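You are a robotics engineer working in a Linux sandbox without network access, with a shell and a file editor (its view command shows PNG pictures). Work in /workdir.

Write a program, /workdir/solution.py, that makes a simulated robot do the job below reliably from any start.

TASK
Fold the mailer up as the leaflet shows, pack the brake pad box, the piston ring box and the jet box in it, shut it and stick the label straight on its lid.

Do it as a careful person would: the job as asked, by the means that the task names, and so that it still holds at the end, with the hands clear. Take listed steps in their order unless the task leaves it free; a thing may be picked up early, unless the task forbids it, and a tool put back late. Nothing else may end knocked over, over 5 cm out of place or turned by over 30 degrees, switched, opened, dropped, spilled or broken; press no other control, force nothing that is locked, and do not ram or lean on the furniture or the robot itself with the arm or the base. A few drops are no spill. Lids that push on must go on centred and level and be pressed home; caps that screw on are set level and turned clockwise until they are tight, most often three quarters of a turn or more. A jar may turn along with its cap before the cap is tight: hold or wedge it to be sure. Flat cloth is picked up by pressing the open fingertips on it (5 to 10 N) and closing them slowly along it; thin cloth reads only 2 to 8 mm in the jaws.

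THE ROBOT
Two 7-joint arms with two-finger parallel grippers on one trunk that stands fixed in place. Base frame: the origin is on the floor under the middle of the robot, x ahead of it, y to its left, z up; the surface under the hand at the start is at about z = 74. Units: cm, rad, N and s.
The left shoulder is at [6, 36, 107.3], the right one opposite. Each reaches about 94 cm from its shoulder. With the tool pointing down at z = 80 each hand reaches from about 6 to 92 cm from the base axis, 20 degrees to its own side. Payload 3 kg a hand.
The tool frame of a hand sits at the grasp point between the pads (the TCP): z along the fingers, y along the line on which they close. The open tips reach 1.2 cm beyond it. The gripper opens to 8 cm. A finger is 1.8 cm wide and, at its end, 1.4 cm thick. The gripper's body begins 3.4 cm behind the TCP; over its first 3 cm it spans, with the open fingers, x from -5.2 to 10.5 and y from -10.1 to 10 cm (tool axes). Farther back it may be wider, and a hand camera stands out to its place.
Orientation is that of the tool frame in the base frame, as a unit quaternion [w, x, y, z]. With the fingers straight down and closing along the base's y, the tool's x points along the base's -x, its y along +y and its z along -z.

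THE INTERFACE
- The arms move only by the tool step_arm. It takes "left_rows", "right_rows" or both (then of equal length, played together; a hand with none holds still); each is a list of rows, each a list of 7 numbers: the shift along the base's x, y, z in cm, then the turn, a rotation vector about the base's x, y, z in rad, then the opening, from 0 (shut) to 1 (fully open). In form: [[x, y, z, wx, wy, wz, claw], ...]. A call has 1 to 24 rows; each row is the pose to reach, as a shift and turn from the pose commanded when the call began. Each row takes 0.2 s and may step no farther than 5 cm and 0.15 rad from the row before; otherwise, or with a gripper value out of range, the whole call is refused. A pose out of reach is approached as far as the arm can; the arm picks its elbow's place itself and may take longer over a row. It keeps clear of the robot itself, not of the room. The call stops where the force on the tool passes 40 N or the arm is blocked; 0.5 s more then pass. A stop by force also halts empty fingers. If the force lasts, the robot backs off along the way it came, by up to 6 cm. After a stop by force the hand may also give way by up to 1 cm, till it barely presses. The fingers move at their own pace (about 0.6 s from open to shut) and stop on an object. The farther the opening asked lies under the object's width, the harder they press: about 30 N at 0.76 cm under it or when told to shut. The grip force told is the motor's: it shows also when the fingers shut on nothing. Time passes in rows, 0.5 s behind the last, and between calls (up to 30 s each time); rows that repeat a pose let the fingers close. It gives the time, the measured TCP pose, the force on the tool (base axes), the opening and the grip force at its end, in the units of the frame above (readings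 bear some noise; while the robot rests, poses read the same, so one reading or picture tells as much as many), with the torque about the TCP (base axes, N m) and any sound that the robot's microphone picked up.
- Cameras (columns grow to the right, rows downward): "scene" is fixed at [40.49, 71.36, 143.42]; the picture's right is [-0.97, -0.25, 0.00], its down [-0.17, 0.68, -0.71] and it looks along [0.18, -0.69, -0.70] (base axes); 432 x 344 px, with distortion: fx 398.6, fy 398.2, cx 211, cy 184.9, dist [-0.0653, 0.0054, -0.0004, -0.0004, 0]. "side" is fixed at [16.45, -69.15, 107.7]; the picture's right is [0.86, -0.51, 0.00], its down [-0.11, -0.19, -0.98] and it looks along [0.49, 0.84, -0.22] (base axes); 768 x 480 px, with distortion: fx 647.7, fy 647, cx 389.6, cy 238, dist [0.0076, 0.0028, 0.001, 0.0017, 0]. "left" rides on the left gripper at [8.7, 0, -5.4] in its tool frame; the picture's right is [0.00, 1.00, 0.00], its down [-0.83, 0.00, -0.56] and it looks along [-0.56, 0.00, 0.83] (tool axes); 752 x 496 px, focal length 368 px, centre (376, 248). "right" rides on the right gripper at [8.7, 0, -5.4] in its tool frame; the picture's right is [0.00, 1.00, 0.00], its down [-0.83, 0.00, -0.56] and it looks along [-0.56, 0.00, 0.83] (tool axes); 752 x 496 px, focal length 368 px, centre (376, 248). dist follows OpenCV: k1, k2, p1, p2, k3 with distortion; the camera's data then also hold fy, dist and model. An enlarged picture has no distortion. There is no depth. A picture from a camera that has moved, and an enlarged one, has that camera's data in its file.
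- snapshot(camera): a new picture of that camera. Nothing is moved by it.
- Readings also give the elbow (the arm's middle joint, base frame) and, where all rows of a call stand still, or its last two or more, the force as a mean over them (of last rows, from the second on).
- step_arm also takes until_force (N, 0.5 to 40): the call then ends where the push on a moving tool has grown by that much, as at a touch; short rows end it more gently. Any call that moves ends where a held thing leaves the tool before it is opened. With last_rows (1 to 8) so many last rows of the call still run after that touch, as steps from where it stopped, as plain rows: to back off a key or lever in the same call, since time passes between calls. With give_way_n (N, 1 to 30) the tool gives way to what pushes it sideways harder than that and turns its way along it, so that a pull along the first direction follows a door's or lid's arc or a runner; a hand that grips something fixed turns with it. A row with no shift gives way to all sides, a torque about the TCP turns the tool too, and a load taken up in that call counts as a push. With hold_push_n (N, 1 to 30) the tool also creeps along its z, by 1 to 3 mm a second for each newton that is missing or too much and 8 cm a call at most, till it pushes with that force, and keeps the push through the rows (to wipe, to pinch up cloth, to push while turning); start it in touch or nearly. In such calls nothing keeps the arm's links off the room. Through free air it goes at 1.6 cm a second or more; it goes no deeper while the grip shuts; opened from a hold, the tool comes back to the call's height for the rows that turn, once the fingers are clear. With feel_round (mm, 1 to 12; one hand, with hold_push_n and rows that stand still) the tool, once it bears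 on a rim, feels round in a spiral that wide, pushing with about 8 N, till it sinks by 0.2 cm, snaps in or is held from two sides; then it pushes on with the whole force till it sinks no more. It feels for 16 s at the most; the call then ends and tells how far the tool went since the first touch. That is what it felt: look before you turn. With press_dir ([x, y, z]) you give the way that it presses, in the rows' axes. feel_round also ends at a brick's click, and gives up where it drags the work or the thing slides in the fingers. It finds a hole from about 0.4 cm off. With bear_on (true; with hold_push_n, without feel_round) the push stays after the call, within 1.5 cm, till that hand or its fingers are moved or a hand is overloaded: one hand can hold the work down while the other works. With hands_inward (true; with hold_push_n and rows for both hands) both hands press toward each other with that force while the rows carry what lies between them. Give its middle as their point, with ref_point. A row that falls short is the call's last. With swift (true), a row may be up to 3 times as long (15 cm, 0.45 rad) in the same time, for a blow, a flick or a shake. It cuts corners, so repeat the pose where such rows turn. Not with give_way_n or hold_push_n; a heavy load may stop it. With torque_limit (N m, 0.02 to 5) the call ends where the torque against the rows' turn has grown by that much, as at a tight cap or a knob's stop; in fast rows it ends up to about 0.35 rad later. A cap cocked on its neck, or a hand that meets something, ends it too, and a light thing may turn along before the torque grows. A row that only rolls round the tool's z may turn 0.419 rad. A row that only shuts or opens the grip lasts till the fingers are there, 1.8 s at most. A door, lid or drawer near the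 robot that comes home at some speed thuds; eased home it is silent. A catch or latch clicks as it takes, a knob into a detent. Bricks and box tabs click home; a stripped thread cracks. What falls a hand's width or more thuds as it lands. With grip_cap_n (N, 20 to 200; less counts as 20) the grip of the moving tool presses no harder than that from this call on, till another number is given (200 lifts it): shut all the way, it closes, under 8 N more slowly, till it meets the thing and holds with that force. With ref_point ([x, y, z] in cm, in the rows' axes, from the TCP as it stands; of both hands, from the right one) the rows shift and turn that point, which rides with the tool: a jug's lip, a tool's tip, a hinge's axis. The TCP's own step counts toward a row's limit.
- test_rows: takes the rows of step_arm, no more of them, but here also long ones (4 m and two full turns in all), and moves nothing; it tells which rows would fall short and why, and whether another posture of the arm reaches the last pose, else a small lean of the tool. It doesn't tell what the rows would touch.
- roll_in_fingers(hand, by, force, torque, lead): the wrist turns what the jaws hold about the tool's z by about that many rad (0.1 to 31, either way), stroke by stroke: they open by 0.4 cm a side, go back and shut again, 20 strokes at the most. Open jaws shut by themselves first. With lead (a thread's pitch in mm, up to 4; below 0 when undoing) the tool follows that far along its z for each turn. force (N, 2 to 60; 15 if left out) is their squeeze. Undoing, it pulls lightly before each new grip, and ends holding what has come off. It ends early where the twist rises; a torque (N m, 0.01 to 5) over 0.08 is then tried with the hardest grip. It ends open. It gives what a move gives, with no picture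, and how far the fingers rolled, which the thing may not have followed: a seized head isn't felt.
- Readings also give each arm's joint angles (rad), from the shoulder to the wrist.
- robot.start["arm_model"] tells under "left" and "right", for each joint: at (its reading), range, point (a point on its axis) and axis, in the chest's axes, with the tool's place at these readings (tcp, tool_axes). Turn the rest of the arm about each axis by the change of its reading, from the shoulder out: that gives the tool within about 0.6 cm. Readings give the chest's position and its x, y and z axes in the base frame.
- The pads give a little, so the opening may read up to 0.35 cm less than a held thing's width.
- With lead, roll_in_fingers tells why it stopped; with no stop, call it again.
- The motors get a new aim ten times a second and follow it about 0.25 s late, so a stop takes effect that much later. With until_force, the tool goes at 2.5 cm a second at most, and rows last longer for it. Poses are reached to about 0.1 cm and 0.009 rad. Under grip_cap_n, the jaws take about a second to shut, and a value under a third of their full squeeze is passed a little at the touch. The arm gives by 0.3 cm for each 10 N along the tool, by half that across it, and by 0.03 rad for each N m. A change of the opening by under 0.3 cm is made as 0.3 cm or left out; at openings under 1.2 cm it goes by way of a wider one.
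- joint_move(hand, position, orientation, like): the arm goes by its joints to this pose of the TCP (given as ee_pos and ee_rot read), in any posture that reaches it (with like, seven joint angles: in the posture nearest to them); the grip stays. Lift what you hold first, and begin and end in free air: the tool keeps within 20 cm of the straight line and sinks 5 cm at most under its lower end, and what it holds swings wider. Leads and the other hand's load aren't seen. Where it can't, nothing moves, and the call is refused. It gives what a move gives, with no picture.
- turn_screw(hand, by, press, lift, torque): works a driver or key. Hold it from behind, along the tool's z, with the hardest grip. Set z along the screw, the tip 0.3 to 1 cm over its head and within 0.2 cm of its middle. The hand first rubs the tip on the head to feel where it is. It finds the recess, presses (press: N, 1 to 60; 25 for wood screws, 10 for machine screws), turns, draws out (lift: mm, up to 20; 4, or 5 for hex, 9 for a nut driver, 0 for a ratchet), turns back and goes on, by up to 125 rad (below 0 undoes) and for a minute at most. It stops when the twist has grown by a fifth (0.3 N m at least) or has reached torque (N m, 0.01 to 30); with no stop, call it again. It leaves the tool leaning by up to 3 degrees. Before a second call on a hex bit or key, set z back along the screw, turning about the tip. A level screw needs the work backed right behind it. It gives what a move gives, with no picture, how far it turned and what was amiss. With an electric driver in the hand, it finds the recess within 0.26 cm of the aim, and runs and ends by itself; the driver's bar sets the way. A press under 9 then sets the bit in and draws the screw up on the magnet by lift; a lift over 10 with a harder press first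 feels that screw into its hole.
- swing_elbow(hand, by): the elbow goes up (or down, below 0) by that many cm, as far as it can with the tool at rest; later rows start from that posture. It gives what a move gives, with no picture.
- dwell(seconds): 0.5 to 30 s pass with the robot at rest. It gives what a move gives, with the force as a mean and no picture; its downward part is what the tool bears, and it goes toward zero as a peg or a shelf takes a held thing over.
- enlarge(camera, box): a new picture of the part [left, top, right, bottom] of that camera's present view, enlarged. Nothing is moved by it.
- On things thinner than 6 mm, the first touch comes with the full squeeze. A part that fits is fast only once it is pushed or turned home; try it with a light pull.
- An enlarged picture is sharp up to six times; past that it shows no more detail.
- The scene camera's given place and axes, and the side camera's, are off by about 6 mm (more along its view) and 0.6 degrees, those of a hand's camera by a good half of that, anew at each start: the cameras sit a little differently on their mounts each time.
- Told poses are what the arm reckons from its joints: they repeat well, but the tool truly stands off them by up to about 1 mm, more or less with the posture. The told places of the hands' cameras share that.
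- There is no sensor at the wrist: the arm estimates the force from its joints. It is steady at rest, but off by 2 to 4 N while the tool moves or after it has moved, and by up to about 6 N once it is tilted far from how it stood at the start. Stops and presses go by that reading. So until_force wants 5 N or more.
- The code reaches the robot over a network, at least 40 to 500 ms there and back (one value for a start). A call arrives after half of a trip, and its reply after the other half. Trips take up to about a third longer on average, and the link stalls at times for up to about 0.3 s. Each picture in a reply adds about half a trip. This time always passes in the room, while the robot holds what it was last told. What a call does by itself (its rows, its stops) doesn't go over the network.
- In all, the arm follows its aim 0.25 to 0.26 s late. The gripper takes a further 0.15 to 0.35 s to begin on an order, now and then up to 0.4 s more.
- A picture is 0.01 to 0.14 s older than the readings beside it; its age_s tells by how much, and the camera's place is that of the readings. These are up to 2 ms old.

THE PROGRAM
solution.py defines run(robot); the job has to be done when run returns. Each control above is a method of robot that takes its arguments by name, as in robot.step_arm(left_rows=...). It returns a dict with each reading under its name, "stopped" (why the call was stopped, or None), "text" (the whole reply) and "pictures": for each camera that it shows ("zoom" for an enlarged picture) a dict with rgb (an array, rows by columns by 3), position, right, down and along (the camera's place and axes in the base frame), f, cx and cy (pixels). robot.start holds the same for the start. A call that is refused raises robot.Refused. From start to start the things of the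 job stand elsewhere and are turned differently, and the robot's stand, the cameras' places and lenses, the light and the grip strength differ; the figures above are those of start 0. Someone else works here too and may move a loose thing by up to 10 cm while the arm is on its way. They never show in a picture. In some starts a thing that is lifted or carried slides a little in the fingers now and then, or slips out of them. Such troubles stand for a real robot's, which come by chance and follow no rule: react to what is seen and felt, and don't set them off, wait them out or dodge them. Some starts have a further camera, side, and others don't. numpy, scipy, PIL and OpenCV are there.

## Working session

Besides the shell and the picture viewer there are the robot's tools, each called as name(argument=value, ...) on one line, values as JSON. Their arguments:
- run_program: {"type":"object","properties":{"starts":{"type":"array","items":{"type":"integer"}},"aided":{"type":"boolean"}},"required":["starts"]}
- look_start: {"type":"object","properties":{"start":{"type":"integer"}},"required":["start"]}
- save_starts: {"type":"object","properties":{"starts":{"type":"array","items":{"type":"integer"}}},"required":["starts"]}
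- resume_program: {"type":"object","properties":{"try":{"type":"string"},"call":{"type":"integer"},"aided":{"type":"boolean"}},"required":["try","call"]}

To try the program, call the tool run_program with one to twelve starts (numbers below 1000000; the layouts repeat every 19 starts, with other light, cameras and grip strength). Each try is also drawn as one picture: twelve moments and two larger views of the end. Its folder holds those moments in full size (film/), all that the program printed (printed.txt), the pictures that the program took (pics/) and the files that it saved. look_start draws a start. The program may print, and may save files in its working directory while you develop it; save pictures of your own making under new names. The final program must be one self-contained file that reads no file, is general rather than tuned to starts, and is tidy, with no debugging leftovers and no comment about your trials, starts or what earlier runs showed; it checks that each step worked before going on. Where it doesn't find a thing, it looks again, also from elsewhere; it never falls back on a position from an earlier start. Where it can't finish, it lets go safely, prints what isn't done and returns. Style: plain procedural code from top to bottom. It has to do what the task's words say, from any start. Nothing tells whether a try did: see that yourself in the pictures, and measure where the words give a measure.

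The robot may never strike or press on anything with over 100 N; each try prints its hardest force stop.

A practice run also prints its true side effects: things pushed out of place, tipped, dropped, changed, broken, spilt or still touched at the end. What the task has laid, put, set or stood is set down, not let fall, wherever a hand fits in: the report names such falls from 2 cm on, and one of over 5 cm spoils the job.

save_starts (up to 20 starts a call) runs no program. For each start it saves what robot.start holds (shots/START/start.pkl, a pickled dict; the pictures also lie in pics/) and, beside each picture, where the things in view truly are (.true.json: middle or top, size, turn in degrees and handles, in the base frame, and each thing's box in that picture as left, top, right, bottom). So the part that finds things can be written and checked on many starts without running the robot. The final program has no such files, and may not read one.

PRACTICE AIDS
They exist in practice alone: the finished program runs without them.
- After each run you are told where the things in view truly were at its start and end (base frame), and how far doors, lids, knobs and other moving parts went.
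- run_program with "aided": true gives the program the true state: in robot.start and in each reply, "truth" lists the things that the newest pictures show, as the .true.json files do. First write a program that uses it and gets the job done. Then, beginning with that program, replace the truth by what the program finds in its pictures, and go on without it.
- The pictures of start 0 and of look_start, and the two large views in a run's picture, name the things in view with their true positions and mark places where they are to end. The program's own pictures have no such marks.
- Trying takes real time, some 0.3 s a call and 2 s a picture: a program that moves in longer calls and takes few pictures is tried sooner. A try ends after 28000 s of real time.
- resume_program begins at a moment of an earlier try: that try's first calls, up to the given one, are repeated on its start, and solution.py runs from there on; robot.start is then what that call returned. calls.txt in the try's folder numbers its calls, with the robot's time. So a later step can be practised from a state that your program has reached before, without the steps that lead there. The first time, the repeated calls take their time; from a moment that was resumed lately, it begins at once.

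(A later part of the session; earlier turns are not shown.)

run_program(starts=[143,144,145,146,147,148,149,150,151], aided=false)

```text
start 143: the program ran to its end; ended at 1179 s after 458 calls; force stops 0; side effects: none; picture: runs/108_start143/film.png
truly, at the start (base frame, cm): mailer middle [43.2, -5.6, 74.1], turned -82.0 degrees; brake pad box middle [59.4, 22.4, 74.9], turned 0.0 degrees; mailer inside top [43.6, -5.5, 74.3], turned -82.0 degrees; piston ring box middle [75.8, 19.4, 74.8], turned -114.0 degrees; jet box middle [67.3, 15.3, 74.8], turned -96.0 degrees; label middle [58.5, -30.2, 81.5], turned -100.0 degrees; label feeder middle [62.5, -30.9, 77.7], turned -100.0 degrees; mailer right back ear middle [54.3, -16.4, 74.1], turned to 0.0 degrees (shut 90.0, open 0.0); mailer right inner wall middle [46.1, -26.5, 74.1], turned to 0.0 degrees (shut 90.0, open 0.0); mailer right wall top middle [45.5, -22.7, 74.1], turned to 0.0 degrees (shut 90.0, open 0.0); mailer right outer wall middle [45.0, -18.8, 74.1], turned to 0.0 degrees (shut 90.0, open 0.0); mailer right lid wing middle [63.8, -14.2, 74.1], turned to 0.0 degrees (shut 90.0, open 0.0); mailer back wall middle [52.8, -4.2, 74.1], turned to -0.0 degrees (shut 90.0, open 0.0); mailer right front ear middle [35.4, -19.0, 74.1], turned to -0.0 degrees (shut 90.0, open 0.0); mailer lid middle [62.3, -2.9, 74.1], turned to -0.0 degrees (shut 90.0, open 0.0); mailer left lid wing middle [60.8, 8.3, 74.1], turned to 0.0 degrees (shut 90.0, open 0.0)
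truly, at the end (base frame, cm): mailer middle [46.4, -0.2, 74.1], turned -93.0 degrees; brake pad box middle [46.7, 3.7, 75.2], turned 86.0 degrees; mailer inside top [46.8, -0.2, 74.3], turned -93.0 degrees; piston ring box middle [48.8, -4.3, 75.1], turned -5.0 degrees; jet box middle [43.9, -3.1, 75.1], turned -3.0 degrees; label middle [45.9, -2.3, 81.2], turned -93.0 degrees; mailer left wall top middle [46.9, 9.3, 81.3], turned to 87.6 degrees (shut 90.0, open 0.0); mailer right wall top middle [46.0, -9.7, 81.3], turned to 88.0 degrees (shut 90.0, open 0.0); mailer left outer wall middle [46.9, 9.6, 77.7], turned to 89.6 degrees (shut 90.0, open 0.0); mailer right outer wall middle [46.0, -10.1, 77.7], turned to 89.6 degrees (shut 90.0, open 0.0); mailer left lid wing middle [47.0, 8.1, 78.4], turned to 97.1 degrees (shut 90.0, open 0.0); mailer right front ear middle [42.6, -9.6, 77.6], turned to 89.8 degrees (shut 90.0, open 0.0); mailer left front ear middle [43.5, 9.4, 77.6], turned to 90.0 degrees (shut 90.0, open 0.0); mailer left inner wall middle [46.9, 8.9, 77.8], turned to 91.8 degrees (shut 90.0, open 0.0); mailer right inner wall middle [46.0, -9.4, 77.8], turned to 91.4 degrees (shut 90.0, open 0.0); mailer right lid wing middle [46.2, -8.3, 78.4], turned to 103.1 degrees (shut 90.0, open 0.0)
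truly, parts that move: mailer right back ear turns from 90 (shut) to 0 (open) degrees: 0 at the start, 0 to 172 on the way, 89.7 at the end; mailer right inner wall turns from 90 (shut) to 0 (open) degrees: 0 at the start, 0 to 109 on the way, 91.4 at the end; mailer right wall top turns from 90 (shut) to 0 (open) degrees: 0 at the start, -0.3 to 98.5 on the way, 88 at the end; mailer right outer wall turns from 90 (shut) to 0 (open) degrees: 0 at the start, -1 to 90.5 on the way, 89.6 at the end; mailer right lid wing turns from 90 (shut) to 0 (open) degrees: 0 at the start, -5 to 172 on the way, 103.1 at the end; mailer back wall turns from 90 (shut) to 0 (open) degrees: -0 at the start, -0 to 133.6 on the way, 90.8 at the end; mailer right front ear turns from 90 (shut) to 0 (open) degrees: -0 at the start, -46.9 to 172 on the way, 89.8 at the end; mailer lid turns from 90 (shut) to 0 (open) degrees: -0 at the start, -7.3 to 91.5 on the way, 91.4 at the end
The mailer is folded, packed, shut and labelled.

start 144: the program ran to its end; ended at 1078 s after 465 calls; force stops 0; side effects: none; picture: runs/108_start144/film.png
truly, at the start (base frame, cm): mailer middle [41.0, 7.0, 74.1], turned -99.0 degrees; brake pad box middle [53.4, 37.1, 74.9], turned 31.0 degrees; mailer inside top [41.4, 7.0, 74.3], turned -99.0 degrees; piston ring box middle [64.3, 39.6, 74.8], turned 86.0 degrees; jet box middle [67.1, 29.5, 74.8], turned 60.0 degrees; label middle [53.5, -20.7, 81.5], turned -75.0 degrees; mailer right back ear middle [48.5, -6.6, 74.1], turned to 0.0 degrees (shut 90.0, open 0.0); mailer right outer wall middle [38.9, -6.2, 74.1], turned to 0.0 degrees (shut 90.0, open 0.0); mailer right lid wing middle [58.2, -7.2, 74.1], turned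 to 0.0 degrees (shut 90.0, open 0.0); label feeder middle [57.5, -19.7, 77.7], turned -75.0 degrees; mailer right wall top middle [38.3, -10.0, 74.1], turned to 0.0 degrees (shut 90.0, open 0.0); mailer back wall middle [50.6, 5.5, 74.1], turned to -0.0 degrees (shut 90.0, open 0.0); mailer right inner wall middle [37.7, -13.8, 74.1], turned to 0.0 degrees (shut 90.0, open 0.0); mailer lid middle [60.0, 4.0, 74.1], turned to -0.0 degrees (shut 90.0, open 0.0); mailer right front ear middle [29.6, -3.6, 74.1], turned to -0.0 degrees (shut 90.0, open 0.0); mailer left inner wall middle [44.3, 27.9, 74.1], turned to 0.0 degrees (shut 90.0, open 0.0)
truly, at the end (base frame, cm): mailer middle [46.9, 9.2, 74.1], turned -92.0 degrees; brake pad box middle [47.4, 13.1, 75.2], turned 86.0 degrees; mailer inside top [47.3, 9.1, 74.3], turned -92.0 degrees; piston ring box middle [49.3, 5.7, 75.1], turned 86.0 degrees; jet box middle [44.3, 6.4, 75.1], turned 177.0 degrees; label middle [47.0, 7.4, 81.2], turned -92.0 degrees; mailer right wall top middle [46.6, -0.4, 81.3], turned to 88.8 degrees (shut 90.0, open 0.0); mailer left wall top middle [47.2, 18.7, 81.3], turned to 89.2 degrees (shut 90.0, open 0.0); label feeder middle [57.5, -19.7, 77.7], turned -75.0 degrees; mailer right outer wall middle [46.6, -0.7, 77.7], turned to 89.6 degrees (shut 90.0, open 0.0); mailer left outer wall middle [47.2, 19.0, 77.7], turned to 89.6 degrees (shut 90.0, open 0.0); mailer right front ear middle [43.2, -0.2, 77.6], turned to 89.7 degrees (shut 90.0, open 0.0); mailer left lid wing middle [47.3, 17.5, 78.4], turned to 98.5 degrees (shut 90.0, open 0.0); mailer right lid wing middle [46.8, 1.1, 78.4], turned to 103.1 degrees (shut 90.0, open 0.0); mailer left front ear middle [43.8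, 18.8, 77.6], turned to 90.0 degrees (shut 90.0, open 0.0); mailer right inner wall middle [46.6, 0.0, 77.8], turned to 90.6 degrees (shut 90.0, open 0.0)
truly, parts that move: mailer right back ear turns from 90 (shut) to 0 (open) degrees: 0 at the start, 0 to 172 on the way, 89.6 at the end; mailer right outer wall turns from 90 (shut) to 0 (open) degrees: 0 at the start, -0.9 to 90.7 on the way, 89.6 at the end; mailer right lid wing turns from 90 (shut) to 0 (open) degrees: 0 at the start, -4.1 to 172 on the way, 103.1 at the end; mailer right wall top turns from 90 (shut) to 0 (open) degrees: 0 at the start, -0.3 to 98.5 on the way, 88.8 at the end; mailer back wall turns from 90 (shut) to 0 (open) degrees: -0 at the start, -0 to 132.2 on the way, 90.7 at the end; mailer right inner wall turns from 90 (shut) to 0 (open) degrees: 0 at the start, 0 to 109.3 on the way, 90.6 at the end; mailer lid turns from 90 (shut) to 0 (open) degrees: -0 at the start, -4.9 to 91.5 on the way, 91.5 at the end; mailer right front ear turns from 90 (shut) to 0 (open) degrees: -0 at the start, -44.1 to 172 on the way, 89.7 at the end
The mailer is folded, packed, shut and labelled.

start 145: the program ran to its end; ended at 1088 s after 440 calls; force stops 1, the hardest at 40 N; side effects: none; picture: runs/108_start145/film.png
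truly, at the start (base frame, cm): mailer middle [48.9, -6.3, 74.1], turned -84.0 degrees; brake pad box middle [52.3, 29.1, 74.9], turned 95.0 degrees; mailer inside top [49.3, -6.2, 74.3], turned -84.0 degrees; piston ring box middle [69.8, 26.4, 74.8], turned 37.0 degrees; jet box middle [60.2, 16.7, 74.8], turned -85.0 degrees; label middle [60.5, -26.0, 81.5], turned -115.0 degrees; label feeder middle [64.2, -27.7, 77.7], turned -115.0 degrees; mailer right inner wall middle [51.2, -27.3, 74.1], turned to 0.0 degrees (shut 90.0, open 0.0); mailer right wall top middle [50.7, -23.5, 74.1], turned to 0.0 degrees (shut 90.0, open 0.0); mailer right back ear middle [59.7, -17.4, 74.1], turned to 0.0 degrees (shut 90.0, open 0.0); mailer right outer wall middle [50.3, -19.6, 74.1], turned to 0.0 degrees (shut 90.0, open 0.0); mailer right lid wing middle [69.3, -15.5, 74.1], turned to 0.0 degrees (shut 90.0, open 0.0); mailer right front ear middle [40.7, -19.5, 74.1], turned to -0.0 degrees (shut 90.0, open 0.0); washed float bowl middle [53.0, -45.5, 75.8], turned -90.0 degrees; green bowl gasket middle [64.5, -45.5, 75.6], turned -90.0 degrees; mailer back wall middle [58.5, -5.2, 74.1], turned to -0.0 degrees (shut 90.0, open 0.0)
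truly, at the end (base frame, cm): mailer middle [46.7, 3.9, 74.1], turned -92.0 degrees; brake pad box middle [46.7, 7.9, 75.2], turned 85.0 degrees; mailer inside top [47.1, 3.8, 74.3], turned -92.0 degrees; piston ring box middle [49.0, 0.2, 75.1], turned 84.0 degrees; jet box middle [43.8, 1.3, 75.1], turned -4.0 degrees; label middle [46.8, 1.9, 81.2], turned -92.0 degrees; mailer right wall top middle [46.4, -5.7, 81.3], turned to 87.9 degrees (shut 90.0, open 0.0); mailer left wall top middle [47.0, 13.4, 81.3], turned to 88.0 degrees (shut 90.0, open 0.0); mailer right outer wall middle [46.4, -6.0, 77.7], turned to 89.6 degrees (shut 90.0, open 0.0); mailer left outer wall middle [47.0, 13.7, 77.7], turned to 89.6 degrees (shut 90.0, open 0.0); mailer right front ear middle [43.0, -5.5, 77.6], turned to 89.6 degrees (shut 90.0, open 0.0); mailer left lid wing middle [47.1, 12.2, 78.4], turned to 98.0 degrees (shut 90.0, open 0.0); mailer right lid wing middle [46.6, -4.2, 78.4], turned to 103.1 degrees (shut 90.0, open 0.0); mailer right inner wall middle [46.4, -5.3, 77.8], turned to 91.5 degrees (shut 90.0, open 0.0); mailer left front ear middle [43.6, 13.5, 77.6], turned to 90.0 degrees (shut 90.0, open 0.0); mailer left inner wall middle [47.0, 13.0, 77.8], turned to 91.4 degrees (shut 90.0, open 0.0)
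truly, parts that move: mailer right inner wall turns from 90 (shut) to 0 (open) degrees: 0 at the start, 0 to 108.2 on the way, 91.5 at the end; mailer right wall top turns from 90 (shut) to 0 (open) degrees: 0 at the start, -0.3 to 98 on the way, 87.9 at the end; mailer right back ear turns from 90 (shut) to 0 (open) degrees: 0 at the start, 0 to 172 on the way, 89.6 at the end; mailer right outer wall turns from 90 (shut) to 0 (open) degrees: 0 at the start, -1.2 to 90.7 on the way, 89.6 at the end; mailer right lid wing turns from 90 (shut) to 0 (open) degrees: 0 at the start, -4.7 to 172 on the way, 103.1 at the end; mailer right front ear turns from 90 (shut) to 0 (open) degrees: -0 at the start, -49.2 to 172 on the way, 89.6 at the end; mailer back wall turns from 90 (shut) to 0 (open) degrees: -0 at the start, -0 to 132.7 on the way, 90.7 at the end; mailer left inner wall turns from 90 (shut) to 0 (open) degrees: -0 at the start, -0 to 108.9 on the way, 91.4 at the end
The mailer is folded, packed, shut and labelled.

start 146: the program ran to its end; ended at 1088 s after 444 calls; force stops 1, the hardest at 43 N; side effects: none; picture: runs/108_start146/film.png
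truly, at the start (base frame, cm): mailer middle [44.4, -2.0, 74.1], turned -108.0 degrees; brake pad box middle [61.9, 22.3, 74.9], turned -104.0 degrees; mailer inside top [44.8, -2.1, 74.3], turned -108.0 degrees; piston ring box middle [74.5, 12.7, 74.8], turned 131.0 degrees; jet box middle [65.7, 13.8, 74.8], turned -81.0 degrees; label middle [58.7, -30.8, 81.5], turned -75.0 degrees; label feeder middle [62.6, -29.7, 77.7], turned -75.0 degrees; mailer right lid wing middle [59.2, -18.8, 74.1], turned to 0.0 degrees (shut 90.0, open 0.0); mailer tuck flap middle [71.4, -10.8, 74.1], turned to -0.0 degrees (shut 90.0, open 0.0); mailer left inner wall middle [51.0, 18.1, 74.1], turned to 0.0 degrees (shut 90.0, open 0.0); mailer lid middle [62.7, -8.0, 74.1], turned to -0.0 degrees (shut 90.0, open 0.0); mailer right back ear middle [49.7, -16.6, 74.1], turned to 0.0 degrees (shut 90.0, open 0.0); mailer left wall top middle [49.8, 14.4, 74.1], turned to 0.0 degrees (shut 90.0, open 0.0); mailer left back ear middle [57.3, 6.7, 74.1], turned to 0.0 degrees (shut 90.0, open 0.0); mailer left outer wall middle [48.6, 10.8, 74.1], turned to 0.0 degrees (shut 90.0, open 0.0); mailer back wall middle [53.7, -5.0, 74.1], turned to -0.0 degrees (shut 90.0, open 0.0)
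truly, at the end (base frame, cm): mailer middle [46.7, -0.7, 74.1], turned -93.0 degrees; brake pad box middle [47.2, 5.6, 75.2], turned -93.0 degrees; mailer inside top [47.1, -0.8, 74.3], turned -93.0 degrees; piston ring box middle [49.3, 0.0, 75.1], turned 88.0 degrees; jet box middle [44.2, -3.6, 75.1], turned -2.0 degrees; label middle [58.7, -30.8, 81.5], turned -75.0 degrees; mailer lid middle [46.9, -0.7, 82.3], turned to 80.1 degrees (shut 90.0, open 0.0); mailer tuck flap middle [40.9, -0.5, 80.1], turned to 97.7 degrees (shut 90.0, open 0.0); mailer right wall top middle [46.2, -10.2, 81.3], turned to 89.2 degrees (shut 90.0, open 0.0); mailer right lid wing middle [46.1, -8.8, 79.7], turned to 103.0 degrees (shut 90.0, open 0.0); mailer left wall top middle [47.1, 8.8, 81.3], turned to 88.1 degrees (shut 90.0, open 0.0); mailer front wall middle [40.5, -0.5, 77.7], turned to 89.3 degrees (shut 90.0, open 0.0); mailer left lid wing middle [46.8, 7.6, 79.7], turned to 97.8 degrees (shut 90.0, open 0.0); mailer right front ear middle [42.8, -10.1, 77.6], turned to 90.0 degrees (shut 90.0, open 0.0); mailer right inner wall middle [46.2, -9.9, 77.8], turned to 90.2 degrees (shut 90.0, open 0.0); mailer right outer wall middle [46.2, -10.6, 77.7], turned to 89.6 degrees (shut 90.0, open 0.0)
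truly, parts that move: mailer right lid wing turns from 90 (shut) to 0 (open) degrees: 0 at the start, -5.5 to 172 on the way, 103 at the end; mailer tuck flap turns from 90 (shut) to 0 (open) degrees: -0 at the start, -0.7 to 113.8 on the way, 97.7 at the end; mailer left inner wall turns from 90 (shut) to 0 (open) degrees: 0 at the start, 0 to 109.2 on the way, 91.2 at the end; mailer lid turns from 90 (shut) to 0 (open) degrees: -0 at the start, -7.4 to 80.2 on the way, 80.1 at the end; mailer right back ear turns from 90 (shut) to 0 (open) degrees: 0 at the start, 0 to 172 on the way, 89.8 at the end; mailer left wall top turns from 90 (shut) to 0 (open) degrees: 0 at the start, -0.3 to 99 on the way, 88.1 at the end; mailer left back ear turns from 90 (shut) to 0 (open) degrees: 0 at the start, 0 to 172 on the way, 89.6 at the end; mailer left outer wall turns from 90 (shut) to 0 (open) degrees: 0 at the start, -0.3 to 90.6 on the way, 89.6 at the end
Stopped because the lid did not go down. Not done: shutting the lid, sticking the label on.

start 147: the program ran to its end; ended at 982 s after 437 calls; force stops 1, the hardest at 40 N; side effects: none; picture: runs/108_start147/film.png
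truly, at the start (base frame, cm): mailer middle [50.0, -6.6, 74.1], turned -83.0 degrees; brake pad box middle [64.8, 22.0, 74.9], turned -59.0 degrees; mailer inside top [50.4, -6.5, 74.3], turned -83.0 degrees; piston ring box middle [79.0, 12.2, 74.8], turned 110.0 degrees; jet box middle [77.7, 23.9, 74.8], turned -19.0 degrees; label middle [74.1, -32.9, 81.5], turned -108.0 degrees; mailer left lid wing middle [67.7, 7.1, 74.1], turned to 0.0 degrees (shut 90.0, open 0.0); mailer right back ear middle [61.0, -17.6, 74.1], turned to 0.0 degrees (shut 90.0, open 0.0); mailer right inner wall middle [52.6, -27.5, 74.1], turned to 0.0 degrees (shut 90.0, open 0.0); mailer right wall top middle [52.2, -23.7, 74.1], turned to 0.0 degrees (shut 90.0, open 0.0); mailer right outer wall middle [51.7, -19.9, 74.1], turned to 0.0 degrees (shut 90.0, open 0.0); mailer left back ear middle [58.0, 6.8, 74.1], turned to 0.0 degrees (shut 90.0, open 0.0); label feeder middle [78.0, -34.2, 77.7], turned -108.0 degrees; mailer right lid wing middle [70.6, -15.5, 74.1], turned to 0.0 degrees (shut 90.0, open 0.0); mailer left inner wall middle [47.4, 14.4, 74.1], turned to 0.0 degrees (shut 90.0, open 0.0); mailer left wall top middle [47.9, 10.6, 74.1], turned to 0.0 degrees (shut 90.0, open 0.0)
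truly, at the end (base frame, cm): mailer middle [46.3, -2.0, 74.1], turned -92.0 degrees; brake pad box middle [46.6, 1.8, 75.2], turned -93.0 degrees; mailer inside top [46.7, -2.0, 74.3], turned -92.0 degrees; piston ring box middle [48.6, -5.5, 75.1], turned 87.0 degrees; jet box middle [43.8, -4.7, 75.1], turned -3.0 degrees; label middle [45.6, -3.8, 81.2], turned -93.0 degrees; mailer right wall top middle [45.9, -11.5, 81.3], turned to 89.3 degrees (shut 90.0, open 0.0); mailer left wall top middle [46.6, 7.5, 81.3], turned to 88.6 degrees (shut 90.0, open 0.0); mailer right outer wall middle [45.9, -11.9, 77.7], turned to 89.6 degrees (shut 90.0, open 0.0); mailer left outer wall middle [46.6, 7.8, 77.7], turned to 89.6 degrees (shut 90.0, open 0.0); mailer right front ear middle [42.5, -11.4, 77.6], turned to 89.6 degrees (shut 90.0, open 0.0); mailer left lid wing middle [46.7, 6.3, 78.4], turned to 97.6 degrees (shut 90.0, open 0.0); mailer right lid wing middle [46.1, -10.1, 78.4], turned to 103.0 degrees (shut 90.0, open 0.0); mailer right inner wall middle [45.9, -11.2, 77.8], turned to 90.2 degrees (shut 90.0, open 0.0); mailer left front ear middle [43.2, 7.6, 77.6], turned to 90.0 degrees (shut 90.0, open 0.0); mailer left inner wall middle [46.6, 7.1, 77.8], turned to 90.8 degrees (shut 90.0, open 0.0)
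truly, parts that move: mailer left lid wing turns from 90 (shut) to 0 (open) degrees: 0 at the start, -6.9 to 164.1 on the way, 97.6 at the end; mailer right back ear turns from 90 (shut) to 0 (open) degrees: 0 at the start, 0 to 172 on the way, 89.6 at the end; mailer right inner wall turns from 90 (shut) to 0 (open) degrees: 0 at the start, 0 to 110 on the way, 90.2 at the end; mailer right wall top turns from 90 (shut) to 0 (open) degrees: 0 at the start, -0.3 to 98.1 on the way, 89.3 at the end; mailer right outer wall turns from 90 (shut) to 0 (open) degrees: 0 at the start, -0.5 to 90.5 on the way, 89.6 at the end; mailer left back ear turns from 90 (shut) to 0 (open) degrees: 0 at the start, 0 to 172 on the way, 90 at the end; mailer right lid wing turns from 90 (shut) to 0 (open) degrees: 0 at the start, -5.1 to 172 on the way, 103 at the end; mailer left inner wall turns from 90 (shut) to 0 (open) degrees: 0 at the start, 0 to 106.8 on the way, 90.8 at the end
The mailer is folded, packed, shut and labelled.

start 148: the program ran to its end; ended at 1118 s after 456 calls; force stops 0; side effects: none; picture: runs/108_start148/film.png
truly, at the start (base frame, cm): mailer middle [43.2, 6.8, 74.1], turned -109.0 degrees; brake pad box middle [60.4, 23.3, 74.9], turned -96.0 degrees; mailer inside top [43.6, 6.7, 74.3], turned -109.0 degrees; piston ring box middle [70.8, 23.2, 74.8], turned -87.0 degrees; jet box middle [82.4, 29.2, 74.8], turned 73.0 degrees; label middle [60.0, -25.7, 81.5], turned -76.0 degrees; label feeder middle [63.9, -24.7, 77.7], turned -76.0 degrees; mailer right lid wing middle [57.8, -10.2, 74.1], turned to 0.0 degrees (shut 90.0, open 0.0); mailer right back ear middle [48.3, -7.9, 74.1], turned to 0.0 degrees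 (shut 90.0, open 0.0); mailer left inner wall middle [50.0, 26.8, 74.1], turned to 0.0 degrees (shut 90.0, open 0.0); mailer tuck flap middle [70.1, -2.3, 74.1], turned to -0.0 degrees (shut 90.0, open 0.0); mailer lid middle [61.4, 0.6, 74.1], turned to -0.0 degrees (shut 90.0, open 0.0); mailer left wall top middle [48.7, 23.2, 74.1], turned to 0.0 degrees (shut 90.0, open 0.0); mailer back wall middle [52.4, 3.7, 74.1], turned to -0.0 degrees (shut 90.0, open 0.0); mailer left outer wall middle [47.5, 19.5, 74.1], turned to 0.0 degrees (shut 90.0, open 0.0); green bowl gasket middle [64.5, -45.5, 75.6], turned -90.0 degrees
truly, at the end (base frame, cm): mailer middle [46.3, 4.4, 74.1], turned -93.0 degrees; brake pad box middle [46.6, 8.5, 75.2], turned -93.0 degrees; mailer inside top [46.7, 4.4, 74.3], turned -93.0 degrees; piston ring box middle [48.7, 0.7, 75.1], turned -3.0 degrees; jet box middle [43.8, 1.7, 75.1], turned 177.0 degrees; label middle [46.2, 2.5, 81.2], turned -93.0 degrees; mailer right wall top middle [45.9, -5.1, 81.3], turned to 88.1 degrees (shut 90.0, open 0.0); mailer left wall top middle [46.7, 13.9, 81.3], turned to 89.1 degrees (shut 90.0, open 0.0); mailer right outer wall middle [45.9, -5.4, 77.7], turned to 89.6 degrees (shut 90.0, open 0.0); mailer left outer wall middle [46.8, 14.3, 77.7], turned to 89.6 degrees (shut 90.0, open 0.0); mailer right front ear middle [42.5, -4.9, 77.6], turned to 89.7 degrees (shut 90.0, open 0.0); mailer right lid wing middle [46.1, -3.7, 78.4], turned to 103.0 degrees (shut 90.0, open 0.0); mailer right inner wall middle [45.9, -4.7, 77.8], turned to 91.4 degrees (shut 90.0, open 0.0); mailer left lid wing middle [46.8, 12.7, 78.4], turned to 97.6 degrees (shut 90.0, open 0.0); mailer left front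 ear middle [43.3, 14.0, 77.6], turned to 90.0 degrees (shut 90.0, open 0.0); mailer left inner wall middle [46.7, 13.5, 77.8], turned to 90.3 degrees (shut 90.0, open 0.0)
truly, parts that move: mailer right lid wing turns from 90 (shut) to 0 (open) degrees: 0 at the start, -5.2 to 172 on the way, 103 at the end; mailer right back ear turns from 90 (shut) to 0 (open) degrees: 0 at the start, 0 to 172 on the way, 89.6 at the end; mailer left inner wall turns from 90 (shut) to 0 (open) degrees: 0 at the start, 0 to 109.2 on the way, 90.3 at the end; mailer tuck flap turns from 90 (shut) to 0 (open) degrees: -0 at the start, -0.7 to 114.1 on the way, 88.1 at the end; mailer lid turns from 90 (shut) to 0 (open) degrees: -0 at the start, -7.3 to 91.5 on the way, 91.5 at the end; mailer left wall top turns from 90 (shut) to 0 (open) degrees: 0 at the start, -0.3 to 99.2 on the way, 89.1 at the end; mailer back wall turns from 90 (shut) to 0 (open) degrees: -0 at the start, -0 to 133.3 on the way, 90.7 at the end; mailer left outer wall turns from 90 (shut) to 0 (open) degrees: 0 at the start, -0.4 to 90.6 on the way, 89.6 at the end
The mailer is folded, packed, shut and labelled.

start 149: the program ran to its end; ended at 1033 s after 449 calls; force stops 0; side effects: none; picture: runs/108_start149/film.png
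truly, at the start (base frame, cm): mailer middle [40.5, -6.9, 74.1], turned -99.0 degrees; brake pad box middle [57.3, 16.9, 74.9], turned 71.0 degrees; mailer inside top [40.9, -7.0, 74.3], turned -99.0 degrees; piston ring box middle [68.6, 14.4, 74.8], turned 147.0 degrees; jet box middle [60.0, 8.4, 74.8], turned -85.0 degrees; label middle [56.4, -37.9, 81.5], turned -70.0 degrees; label feeder middle [60.2, -36.5, 77.7], turned -70.0 degrees; mailer left inner wall middle [43.7, 13.9, 74.1], turned to 0.0 degrees (shut 90.0, open 0.0); mailer right lid wing middle [57.8, -21.1, 74.1], turned to 0.0 degrees (shut 90.0, open 0.0); mailer left wall top middle [43.1, 10.2, 74.1], turned to 0.0 degrees (shut 90.0, open 0.0); mailer right back ear middle [48.1, -20.5, 74.1], turned to 0.0 degrees (shut 90.0, open 0.0); mailer left outer wall middle [42.5, 6.3, 74.1], turned to 0.0 degrees (shut 90.0, open 0.0); mailer left back ear middle [51.8, 3.7, 74.1], turned to 0.0 degrees (shut 90.0, open 0.0); mailer lid middle [59.5, -9.8, 74.1], turned to -0.0 degrees (shut 90.0, open 0.0); mailer right inner wall middle [37.3, -27.8, 74.1], turned to 0.0 degrees (shut 90.0, open 0.0); mailer right wall top middle [37.9, -24.0, 74.1], turned to 0.0 degrees (shut 90.0, open 0.0)
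truly, at the end (base frame, cm): mailer middle [46.3, -2.0, 74.1], turned -92.0 degrees; brake pad box middle [46.2, 1.7, 75.2], turned 86.0 degrees; mailer inside top [46.7, -2.0, 74.3], turned -92.0 degrees; piston ring box middle [48.6, -6.3, 75.1], turned 176.0 degrees; jet box middle [43.6, -4.8, 75.1], turned -3.0 degrees; label middle [46.2, -4.0, 81.2], turned -92.0 degrees; mailer right wall top middle [46.0, -11.5, 81.3], turned to 88.6 degrees (shut 90.0, open 0.0); mailer left wall top middle [46.5, 7.5, 81.3], turned to 88.0 degrees (shut 90.0, open 0.0); mailer right outer wall middle [46.0, -11.9, 77.7], turned to 89.6 degrees (shut 90.0, open 0.0); mailer left outer wall middle [46.5, 7.8, 77.7], turned to 89.6 degrees (shut 90.0, open 0.0); mailer right front ear middle [42.6, -11.4, 77.6], turned to 89.8 degrees (shut 90.0, open 0.0); mailer right lid wing middle [46.2, -10.1, 78.4], turned to 103.0 degrees (shut 90.0, open 0.0); mailer right inner wall middle [46.0, -11.2, 77.8], turned to 90.8 degrees (shut 90.0, open 0.0); mailer left lid wing middle [46.6, 6.3, 78.4], turned to 98.3 degrees (shut 90.0, open 0.0); mailer left front ear middle [43.1, 7.5, 77.6], turned to 90.0 degrees (shut 90.0, open 0.0); mailer left inner wall middle [46.5, 7.1, 77.8], turned to 91.4 degrees (shut 90.0, open 0.0)
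truly, parts that move: mailer left inner wall turns from 90 (shut) to 0 (open) degrees: 0 at the start, 0 to 106.3 on the way, 91.4 at the end; mailer right lid wing turns from 90 (shut) to 0 (open) degrees: 0 at the start, -4.6 to 172 on the way, 103 at the end; mailer left wall top turns from 90 (shut) to 0 (open) degrees: 0 at the start, -0.3 to 99.2 on the way, 88 at the end; mailer right back ear turns from 90 (shut) to 0 (open) degrees: 0 at the start, -0.1 to 171.8 on the way, 89.8 at the end; mailer left outer wall turns from 90 (shut) to 0 (open) degrees: 0 at the start, -0.1 to 90.6 on the way, 89.6 at the end; mailer left back ear turns from 90 (shut) to 0 (open) degrees: 0 at the start, 0 to 172 on the way, 90 at the end; mailer lid turns from 90 (shut) to 0 (open) degrees: -0 at the start, -6.3 to 91.5 on the way, 91.5 at the end; mailer right inner wall turns from 90 (shut) to 0 (open) degrees: 0 at the start, 0 to 104.7 on the way, 90.8 at the end
The mailer is folded, packed, shut and labelled.

start 150: the program ran to its end; ended at 1015 s after 446 calls; force stops 0; side effects: none; picture: runs/108_start150/film.png
truly, at the start (base frame, cm): mailer middle [41.1, -2.2, 74.1], turned -86.0 degrees; brake pad box middle [52.9, 29.2, 74.9], turned -86.0 degrees; mailer inside top [41.5, -2.2, 74.3], turned -86.0 degrees; piston ring box middle [67.9, 18.8, 74.8], turned -25.0 degrees; jet box middle [53.3, 22.0, 74.8], turned -87.0 degrees; label middle [58.8, -26.2, 81.5], turned -108.0 degrees; label feeder middle [62.6, -27.4, 77.7], turned -108.0 degrees; mailer right lid wing middle [61.1, -12.4, 74.1], turned to 0.0 degrees (shut 90.0, open 0.0); mailer leaflet middle [82.6, 2.0, 88.5], turned -90.0 degrees; mailer right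 back ear middle [51.4, -13.9, 74.1], turned to 0.0 degrees (shut 90.0, open 0.0); mailer lid middle [60.3, -1.1, 74.1], turned to -0.0 degrees (shut 90.0, open 0.0); mailer tuck flap middle [69.5, -0.5, 74.1], turned to -0.0 degrees (shut 90.0, open 0.0); mailer back wall middle [50.8, -1.7, 74.1], turned to -0.0 degrees (shut 90.0, open 0.0); door lever middle [92.1, 51.2, 102.1], turned to -0.0 degrees (shut 0.0, open 40.0); mailer left lid wing middle [59.7, 10.3, 74.1], turned to 0.0 degrees (shut 90.0, open 0.0); mailer right outer wall middle [41.9, -15.6, 74.1], turned to 0.0 degrees (shut 90.0, open 0.0)
truly, at the end (base frame, cm): mailer middle [46.8, 3.9, 74.1], turned -91.0 degrees; brake pad box middle [46.9, 8.4, 75.2], turned -92.0 degrees; mailer inside top [47.2, 3.9, 74.3], turned -91.0 degrees; piston ring box middle [49.1, 0.3, 75.1], turned -3.0 degrees; jet box middle [44.1, 1.2, 75.1], turned -2.0 degrees; label middle [46.9, 1.7, 81.2], turned -91.0 degrees; mailer right wall top middle [46.6, -5.6, 81.3], turned to 88.3 degrees (shut 90.0, open 0.0); mailer left wall top middle [46.9, 13.4, 81.3], turned to 88.6 degrees (shut 90.0, open 0.0); mailer right outer wall middle [46.6, -6.0, 77.7], turned to 89.6 degrees (shut 90.0, open 0.0); mailer left outer wall middle [46.9, 13.7, 77.7], turned to 89.6 degrees (shut 90.0, open 0.0); mailer right front ear middle [43.2, -5.5, 77.6], turned to 90.0 degrees (shut 90.0, open 0.0); mailer right lid wing middle [46.8, -4.2, 78.4], turned to 103.0 degrees (shut 90.0, open 0.0); mailer right inner wall middle [46.6, -5.3, 77.8], turned to 91.1 degrees (shut 90.0, open 0.0); mailer left lid wing middle [47.1, 12.2, 78.4], turned to 97.5 degrees (shut 90.0, open 0.0); mailer left front ear middle [43.5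, 13.4, 77.6], turned to 89.9 degrees (shut 90.0, open 0.0); mailer left inner wall middle [46.9, 13.0, 77.8], turned to 90.9 degrees (shut 90.0, open 0.0)
truly, parts that move: mailer right lid wing turns from 90 (shut) to 0 (open) degrees: 0 at the start, -5.1 to 172 on the way, 103 at the end; mailer right back ear turns from 90 (shut) to 0 (open) degrees: 0 at the start, 0 to 172 on the way, 89.8 at the end; mailer lid turns from 90 (shut) to 0 (open) degrees: -0 at the start, -4.3 to 91.5 on the way, 91.5 at the end; mailer tuck flap turns from 90 (shut) to 0 (open) degrees: -0 at the start, -0.7 to 114.4 on the way, 88.1 at the end; mailer back wall turns from 90 (shut) to 0 (open) degrees: -0 at the start, -0 to 133.7 on the way, 90.7 at the end; door lever turns from 0 (shut) to 40 (open) degrees: -0 at the start, -0 to -0 on the way, -0 at the end; mailer left lid wing turns from 90 (shut) to 0 (open) degrees: 0 at the start, -4.5 to 164.1 on the way, 97.5 at the end; mailer right outer wall turns from 90 (shut) to 0 (open) degrees: 0 at the start, -1.1 to 90.8 on the way, 89.6 at the end
The mailer is folded, packed, shut and labelled.

start 151: the program ran to its end; ended at 639 s after 254 calls; force stops 0; side effects: none; picture: runs/108_start151/film.png
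truly, at the start (base frame, cm): mailer middle [36.3, -1.9, 74.1], turned -100.0 degrees; brake pad box middle [52.8, 22.4, 74.9], turned -3.0 degrees; mailer inside top [36.7, -1.9, 74.3], turned -100.0 degrees; piston ring box middle [65.9, 21.7, 74.8], turned -139.0 degrees; jet box middle [59.7, 13.0, 74.8], turned -101.0 degrees; label middle [51.9, -28.8, 81.5], turned -112.0 degrees; mailer right lid wing middle [53.3, -16.4, 74.1], turned to 0.0 degrees (shut 90.0, open 0.0); mailer right back ear middle [43.6, -15.6, 74.1], turned to 0.0 degrees (shut 90.0, open 0.0); label feeder middle [55.6, -30.3, 77.7], turned -112.0 degrees; mailer lid middle [55.2, -5.2, 74.1], turned to -0.0 degrees (shut 90.0, open 0.0); mailer back wall middle [45.9, -3.6, 74.1], turned to -0.0 degrees (shut 90.0, open 0.0); mailer right outer wall middle [34.0, -15.1, 74.1], turned to 0.0 degrees (shut 90.0, open 0.0); mailer right wall top middle [33.3, -18.9, 74.1], turned to 0.0 degrees (shut 90.0, open 0.0); mailer tuck flap middle [64.3, -6.8, 74.1], turned to -0.0 degrees (shut 90.0, open 0.0); mailer right inner wall middle [32.6, -22.7, 74.1], turned to 0.0 degrees (shut 90.0, open 0.0); mailer left inner wall middle [39.9, 18.9, 74.1], turned to 0.0 degrees (shut 90.0, open 0.0)
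truly, at the end (base frame, cm): mailer middle [34.3, -10.9, 79.6], turned -109.0 degrees; brake pad box middle [52.8, 22.4, 74.9], turned -3.0 degrees; mailer inside top [34.6, -11.0, 79.3], turned -109.0 degrees; piston ring box middle [65.9, 21.7, 74.8], turned -139.0 degrees; jet box middle [59.7, 13.0, 74.8], turned -101.0 degrees; label middle [51.9, -28.8, 81.5], turned -112.0 degrees; mailer front wall middle [34.7, -11.0, 86.7], turned to 89.8 degrees (shut 90.0, open 0.0); mailer left front ear middle [38.9, -2.4, 84.1], turned to 90.0 degrees (shut 90.0, open 0.0); mailer right front ear middle [32.7, -20.4, 84.1], turned to 89.9 degrees (shut 90.0, open 0.0); mailer left wall top middle [43.4, -4.0, 82.8], turned to 89.4 degrees (shut 90.0, open 0.0); mailer right wall top middle [37.3, -22.0, 82.8], turned to 89.1 degrees (shut 90.0, open 0.0); mailer left inner wall middle [40.4, -3.3, 81.2], turned to 90.1 degrees (shut 90.0, open 0.0); mailer left outer wall middle [40.6, -2.6, 81.2], turned to 89.6 degrees (shut 90.0, open 0.0); mailer right inner wall middle [34.4, -20.6, 81.2], turned to 90.3 degrees (shut 90.0, open 0.0); mailer right outer wall middle [34.2, -21.3, 81.2], turned to 89.6 degrees (shut 90.0, open 0.0); mailer tuck flap middle [56.0, -18.3, 83.7], turned to 0.0 degrees (shut 90.0, open 0.0)
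truly, parts that move: mailer right lid wing turns from 90 (shut) to 0 (open) degrees: 0 at the start, -5.4 to 1.4 on the way, 1.4 at the end; mailer right back ear turns from 90 (shut) to 0 (open) degrees: 0 at the start, 0 to 172 on the way, 89.6 at the end; mailer lid turns from 90 (shut) to 0 (open) degrees: -0 at the start, -7.8 to 2.9 on the way, -1 at the end; mailer back wall turns from 90 (shut) to 0 (open) degrees: -0 at the start, -0 to 133.6 on the way, 89.5 at the end; mailer right outer wall turns from 90 (shut) to 0 (open) degrees: 0 at the start, -0.7 to 90.5 on the way, 89.6 at the end; mailer right wall top turns from 90 (shut) to 0 (open) degrees: 0 at the start, -0.3 to 99.1 on the way, 89.1 at the end; mailer tuck flap turns from 90 (shut) to 0 (open) degrees: -0 at the start, -0 to 0.1 on the way, 0 at the end; mailer right inner wall turns from 90 (shut) to 0 (open) degrees: 0 at the start, 0 to 110 on the way, 90.3 at the end
Stopped because the folded mailer was not found. Not done: packing the boxes, shutting the lid, sticking the label on.
```

```bash
cd /workdir && cat src/e_pack.py
```

```text
# ---------------------------------------------------------------- packing

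# Where each box goes on the mailer's floor, and how far in front of its middle it is gripped.
SLOTS = {"brake pad box": (0.3, 3.4, 0.0), "jet box": (-2.75, -2.75, -0.2), "piston ring box": (2.4, -3.1, 1.9)}


def hand_blocks(width):
    """The hand as blocks in its own frame, each as lows and highs."""
    half = width / 2
    blocks = [((-2.1, -10.1, -5), (2.1, 10.1, -3.4)), ((-3.2, -10.1, -10), (3.2, 10.1, -5)), ((3, -2.2, -9.5), (10.5, 2.2, -3.5)),
              ((-5.2, -1.7, -8.5), (0, 1.7, -4.5)), ((-5, -5, -28), (5, 5, -10))]
    for side in (1, -1):
        blocks += [((-0.9, side * half, -1.2), (0.9, side * (half + FINGER), TIP)),
                   ((-1, side * half, -3.4), (1, side * (half + 2.4), -1.2))]
    return np.sort(np.array(blocks, float), 1)


def clearance(frame, width, points):
    blocks = hand_blocks(width)
    outside = np.abs(apply(inverse(frame), points)[:, None] - blocks.mean(1)) - (blocks[:, 1] - blocks[:, 0]) / 2
    return float((np.linalg.norm(outside.clip(0), axis=2) + outside.max(2).clip(None, 0)).min())


def filled(frame, low, high, spacing=0.7):
    axes = [np.linspace(a, b, int((b - a) / spacing) + 2) for a, b in zip(low, high)]
    return apply(frame, np.stack(np.meshgrid(*axes), -1).reshape(-1, 3))


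def leaflet_points(view):
    """Points in the leaflet, which shows as a large pale patch at the back and leans away from its foot."""
    level, cell = job["box"][2, 3], 0.5
    xs, ys = job["edge"][0, 3] + np.arange(30, 62, cell), np.arange(-20, 60, cell)
    redder, greener, brighter = colours(view, wood_colour(view))
    view = {**view, "pale": np.float32((redder + greener < -0.2) & (brighter > 0.6))}
    pale, seen = plan_view(view, "pale", shift(0, 0, level), xs, ys)
    count, parts, sizes, _ = cv2.connectedComponentsWithStats(np.uint8(seen & (pale > 0.5)))
    wide = [k for k in range(1, count) if sizes[k, cv2.CC_STAT_WIDTH] * cell > 14]
    rows, columns = np.nonzero(np.isin(parts, wide))
    feet = [(xs[rows[columns == column].min()], ys[column]) for column in np.unique(columns)]
    points = [(x + 0.25 * height + back, y + askew * height, level + height)
              for x, y in feet for height in range(1, 30, 2) for back, askew in ((0, 0), (2, 0.1), (2, -0.1), (4, 0))]
    return np.array(points).reshape(-1, 3)


def obstacles(name, boxes, leaflet):
    """Points in the leaflet, in the wall behind the table, in the mailer's body, wings and flap, and in the other boxes."""
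    mailer = (((-6.3, -10, 0), (6.3, 10, RIM)), ((5.5, -14.9, 7), (7.5, 14.9, 19)), ((5.5, -8.3, 19), (7.5, 8.3, 26)))
    others = [filled(frame, *corners(CARTONS[other])[[0, 6]]) for other, frame in boxes.items() if other != name]
    wall = filled(shift(job["edge"][0, 3] + TABLE_DEPTH, 0, TABLE), (0, -10, 0), (2, 50, 30), 2.1)
    return np.vstack([leaflet, wall] + [filled(job["box"], *part, 1.2) for part in mailer] + others)


def room_for(frame, width, points):
    """How far the left hand, on its way down to a pose, and its wrist and forearm stay from these points."""
    back = unit(SHOULDER - frame[:2, 3])
    arm = [apply(frame, (0, 0, -21)) + vec(*(way * back), 0.2 * (way - 9)) for way in (9, 17, 25, 33)]
    hand = [clearance(shift(0, 0, up) @ frame, width, points) for up in (0, 4, 8)]
    return min(np.linalg.norm(points[:, None] - arm, axis=2).min() - 8, *hand)


def carton_grip(name, frame):
    """The hand on a box, so high that the box hangs well below the fingertips."""
    return frame @ tool((-SLOTS[name][2], 0, CARTONS[name][2] - 0.85 + TIP), -Z, -X)


def open_for(name):
    return CARTONS[name][1] + 1.2


def best_grip(name, boxes, leaflet):
    """Of the ways round in which a box fits its slot, the one that leaves the hand most room; and that room."""
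    points, choices = obstacles(name, boxes, leaflet), []
    for angle in range(0, 360, 90 if CARTONS[name][0] == CARTONS[name][1] else 180):
        grip = carton_grip(name, boxes[name] @ turn(Z, angle))
        roll = np.degrees(attitude(grip)[2])
        if -100 < roll < 160:
            choices.append((min(room_for(grip, open_for(name), points), 1.2) - abs(roll - 45) / 900, grip))
    return max(choices, key=lambda choice: choice[0])


def stretch(frame):
    return np.linalg.norm(frame[:2, 3] - SHOULDER)


def high_above(frame):
    """A pose high enough to clear the lid, over this one or as near to that as the arm reaches."""
    share = max(0, 1 - 68 / stretch(frame))
    return shift(*(share * (SHOULDER - frame[:2, 3])), 28) @ frame


def fingertips_at(place, points):
    """The pose with most room in which the shut fingers touch a place, leaning outward as far as the reach asks."""
    far, outward = stretch(pose(place)), unit(place[:2] - SHOULDER)
    spots = [tool(place, vec(*(sin(slant) * outward), -cos(slant)), vec(cos(roll), sin(roll), 0)) @ shift(0, 0, -TIP)
             for slant in ([20, 0] if far < 72 else [20, 28] if far < 83 else [28]) for roll in (180, 90, 150, 120)]
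    return max(spots, key=lambda spot: min(2, room_for(spot, 0, points)))


def reach_for(spot):
    """Bring the shut left hand to just over a pose, feeling its way over the last stretch; whether it got there."""
    return (move({LEFT: [(high_above(spot), 0), spot @ shift(0, 0, -10)]})
            and move({LEFT: shift(0, 0, 0.9) @ spot}, step=0.5, until_force=12))


def draw_carton(name, boxes, leaflet):
    """Press on a box that is out of reach or hemmed in, and slide it to where it can be gripped."""
    points, top = obstacles(name, boxes, leaflet), apply(boxes[name], (0, 0, CARTONS[name][2] + 0.3))
    top[:2] += np.clip(stretch(boxes[name]) - 86, 0, 1.6) * unit(SHOULDER - top[:2])
    spot = fingertips_at(top, points)

    def room(way):
        moved = shift(*way) @ boxes[name]
        gap = min(np.linalg.norm(points - top - share * way, axis=1).min() for share in (0.5, 1)) - 4
        grip = best_grip(name, {**boxes, name: moved}, leaflet)[0]
        return min(0.8, 76 - stretch(moved), gap, grip, room_for(shift(*way) @ spot, 0, points)) - abs(way[1]) / 100

    ways = [length * vec(cos(angle), sin(angle), 0) for length in (6, 9) for angle in range(0, 360, 30)]
    outermost = max(top[1], job["box"][1, 3] + 28)
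    way = max((way for way in ways if top[1] + way[1] < outermost + 0.1 and top[0] + way[0] > job["edge"][0, 3] + 6), key=room)
    if reach_for(spot) and touch_down(LEFT, spot, 7):
        move({LEFT: shift(*way) @ aim[LEFT]}, step=0.6, **pushing(LEFT))
    note("drawn", at=apply(inverse(job["box"]), top), r=20, way=way[:2], room=room(way), spot=room_for(spot, 0, points), x=spot[:3, 0], z=spot[:3, 2])
    leave(LEFT, 5 * Z - 2 * aim[LEFT][:3, 2])


def tip_over(name, frame, height, boxes, leaflet):
    """Push a box that has come to stand on its edge near its top, toward the freer side, till it lies flat again."""
    points, foot = obstacles(name, boxes, leaflet), frame[:3, 3]
    way = max((frame[:3, 0], -frame[:3, 0]),
              key=lambda way: min(4, np.linalg.norm(points - foot - 4 * way, axis=1).min()) - way[1] / 10)
    spot = fingertips_at(foot - 4 * way + (height - 1) * Z, points)
    if reach_for(spot):
        move({LEFT: [spot, shift(*(4.5 * way)) @ spot]}, step=0.5, until_force=8)
    note("tipped", at=apply(inverse(job["box"]), foot), r=20, way=way[:2])
    leave(LEFT, 5 * Z)


def look_into_mailer(hand):
    """Look at the folded mailer from above, take up its true place and give the picture."""
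    for reach, aside, height in ((3, 2, 30), (11, 2, 30), (11, 5, 33), (11, -1, 32)):
        go({hand: in_box(tool((-4, aside * hand, height), (-sin(10), 0, -cos(10)), -X))})
        view = look(hand)
        frame, share = find_mailer(view, job["box"], reach)
        if share > 0.6:
            moved = np.linalg.norm(frame[:3, 3] - job["box"][:3, 3])
            job["box"] = frame
            if moved < 2.5:
                return view
    raise Failed("the folded mailer was not found")


def in_mailer(places):
    return np.all(np.abs(apply(inverse(job["box"]), places)[..., :2]) < (HALF_DEPTH, HALF_WIDTH), -1)


def shows_inside(view, name):
    """Whether a part of a box shows in the mailer, however it lies there."""
    pixels = np.argwhere(cv2.medianBlur(np.uint8(colour_mask(view, name, 10)), 5))[:, ::-1]
    return in_mailer(on_level(view, pixels, job["box"][2, 3] + 2)).sum() > 150


def find_cartons(names):
    """Look over the table, from several places if need be, for boxes that lie flat, boxes on edge and the leaflet."""
    level, lying, standing, leaflet = job["box"][2, 3], {}, {}, []

    def wanted(place):
        return not in_mailer(place) and 0 < place[0] - job["edge"][0, 3] < TABLE_DEPTH and place[1] > job["box"][1, 3] - 15

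    for x, y in ((11, 27), (2, 22), (18, 10), (18, 38)):
        go({LEFT: (in_box(tool((x, y, 40), -Z, -X)), 8)})
        view = look(LEFT)
        leaflet.append(leaflet_points(view))
        for name in [name for name in names if name not in lying]:
            length, width, height = CARTONS[name]
            sizes = (length, width, height), (height, length, width), (height, width, length)
            flat, *on_edge = [find_block(view, name, size, level, wanted) or (None, 1) for size in sizes]
            for (frame, misfit), size in zip(on_edge, sizes[1:]):
                if misfit < min(0.15, flat[1] / 3):
                    standing[name] = frame, size[2]
            if flat[1] < 0.35:
                lying[name] = flat[0]
        if len(lying) == len(names):
            break
    return lying, [(name, *standing[name]) for name in standing if name not in lying], np.vstack(leaflet)


def pick_carton(name, boxes, leaflet):
    """Look from close by at a box, which lies on the table or on another box, and take it; whether the hand holds it."""
    def near(place):
        return np.linalg.norm(place - boxes[name][:3, 3]) < 4.5

    grip = best_grip(name, boxes, leaflet)[1]
    go({LEFT: [(high_above(grip), 8), shift(0, 0, 12) @ grip]})
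    for _ in range(2):
        view = look(LEFT)
        fit, stacked = (find_block(view, name, CARTONS[name], job["box"][2, 3] + up, near) for up in (0, 1.7))
        if not fit:
            return False
        if stacked and stacked[1] < min(0.1, fit[1] - 0.03):
            fit = stacked
        if fit[1] < 0.25:
            boxes[name] = fit[0]
        room, grip = best_grip(name, boxes, leaflet)
        if room < 0:
            return False
        go({LEFT: shift(0, 0, 5) @ grip})
    note("hover", pic=False, xy=fit[0][:3, 3], yaw=yaw_of(fit[0]), misfit=fit[1])
    go({LEFT: (shift(0, 0, 1.6) @ grip, open_for(name))})
    if move({LEFT: grip}, step=0.4, until_force=8):
        set_jaws(LEFT, 0, grip_cap_n=20)
    move({LEFT: shift(0, 0, 3) @ grip}, step=1.0, carrying=True)
    return holds(name)


def holds(name):
    return abs(opening(LEFT) - CARTONS[name][1]) < 0.6


def carry_carton(name):
    """Carry the held box low over the table, round the lid's wing to the mailer's side; whether it is still held."""
    height = aim[LEFT][2, 3] - job["box"][2, 3]
    behind, beside = (in_box(tool((x, 23, height), -Z, Y)) for x in (19, -1))
    away = shift(*(0.3 * difference(aim[LEFT], behind)[0])) @ aim[LEFT]
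    return move({LEFT: [away, behind, beside]}, step=3, carrying=True) and holds(name)


def place_carton(name, push):
    """Lower the held box into its slot, leaning so that the hand's body dips between the walls, and push it back."""
    x, y, _ = SLOTS[name]
    frame = shift(x, y, CARD + 1.15) @ turn(X, 9 * np.sign(y))
    grip = in_box(carton_grip(name, frame))
    over = shift(*(8 * Z - 1.5 * job["box"][:3, 0])) @ grip
    outside = pose(apply(job["box"], (-1, 17, 0)) + (over[2, 3] - job["box"][2, 3]) * Z, over[:3, :3])
    if not move({LEFT: [shift(0, 0, 3) @ aim[LEFT], outside]}, step=3, carrying=True) or not holds(name):
        return
    if move({LEFT: [over, shift(0, 0, 6.5) @ grip]}, step=3, carrying=True) and holds(name):
        move({LEFT: grip}, step=0.5, until_force=8)
        go({LEFT: shift(*(push * job["box"][:3, 0])) @ aim[LEFT]}, step=0.2)
        note("lowered")
        set_jaws(LEFT, CARTONS[name][1] + 0.6)
        go({LEFT: [shift(0, 0, 7) @ aim[LEFT], over]}, step=1.5)


def set_down():
    """Lower a box that the left hand still holds till it stands, and let go of it."""
    if opening(LEFT) > 3:
        move({LEFT: shift(0, 0, job["box"][2, 3] + 1.9 - aim[LEFT][2, 3]) @ aim[LEFT]}, step=0.5, until_force=8)
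    set_jaws(LEFT, 8)


def make_room():
    """Slide the folded mailer to the right, so that its lid stands clear of the left arm's way to the boxes."""
    go_park(LEFT)
    place = job["box"] @ shift(0, -max(8, job["box"][1, 3] + 2), 0)
    while not within_reach(RIGHT, apply(place, (-9, -10.5, 0))):
        place = place @ shift(0, 0.5, 0)
    slide_mailer(RIGHT, place)


def pack():
    """Put the boxes in one by one, in their order where there is room to grip them, until all are seen inside."""
    misses = 0
    for attempt in range(16):
        unwind(LEFT, 0.6)
        view = look_into_mailer(LEFT)
        missing = [name for name in CARTONS if not find_block(view, name, CARTONS[name], job["box"][2, 3] + CARD, in_mailer)]
        boxes, standing, leaflet = find_cartons(missing) if missing else ({}, [], None)
        if not boxes and not standing:
            missing = [name for name in missing if not shows_inside(view, name)]
            break
        rooms = {name: min(0.2, best_grip(name, boxes, leaflet)[0]) for name in CARTONS if name in boxes}
        name = max(rooms, key=rooms.get, default=None)
        note("chosen", pic=False, rooms=list(rooms.values()), standing=len(standing), leaf=len(leaflet))
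        if standing and (attempt % 2 or not boxes):
            tip_over(*standing[0], boxes, leaflet)
        elif rooms[name] < 0.2 or stretch(boxes[name]) > 77.5 or misses > 1:
            draw_carton(name, boxes, leaflet)
            misses = 0
        else:
            misses = 0 if pick_carton(name, boxes, leaflet) else misses + 1
            if not misses and carry_carton(name):
                place_carton(name, 0.6 if missing == ["jet box"] else 0)
        if jaws[LEFT] == 0:
            set_down()
        go({LEFT: high_above(aim[LEFT])})
    if missing:
        raise Failed("not packed: the " + " and the ".join(missing))
    go_park(LEFT)
```

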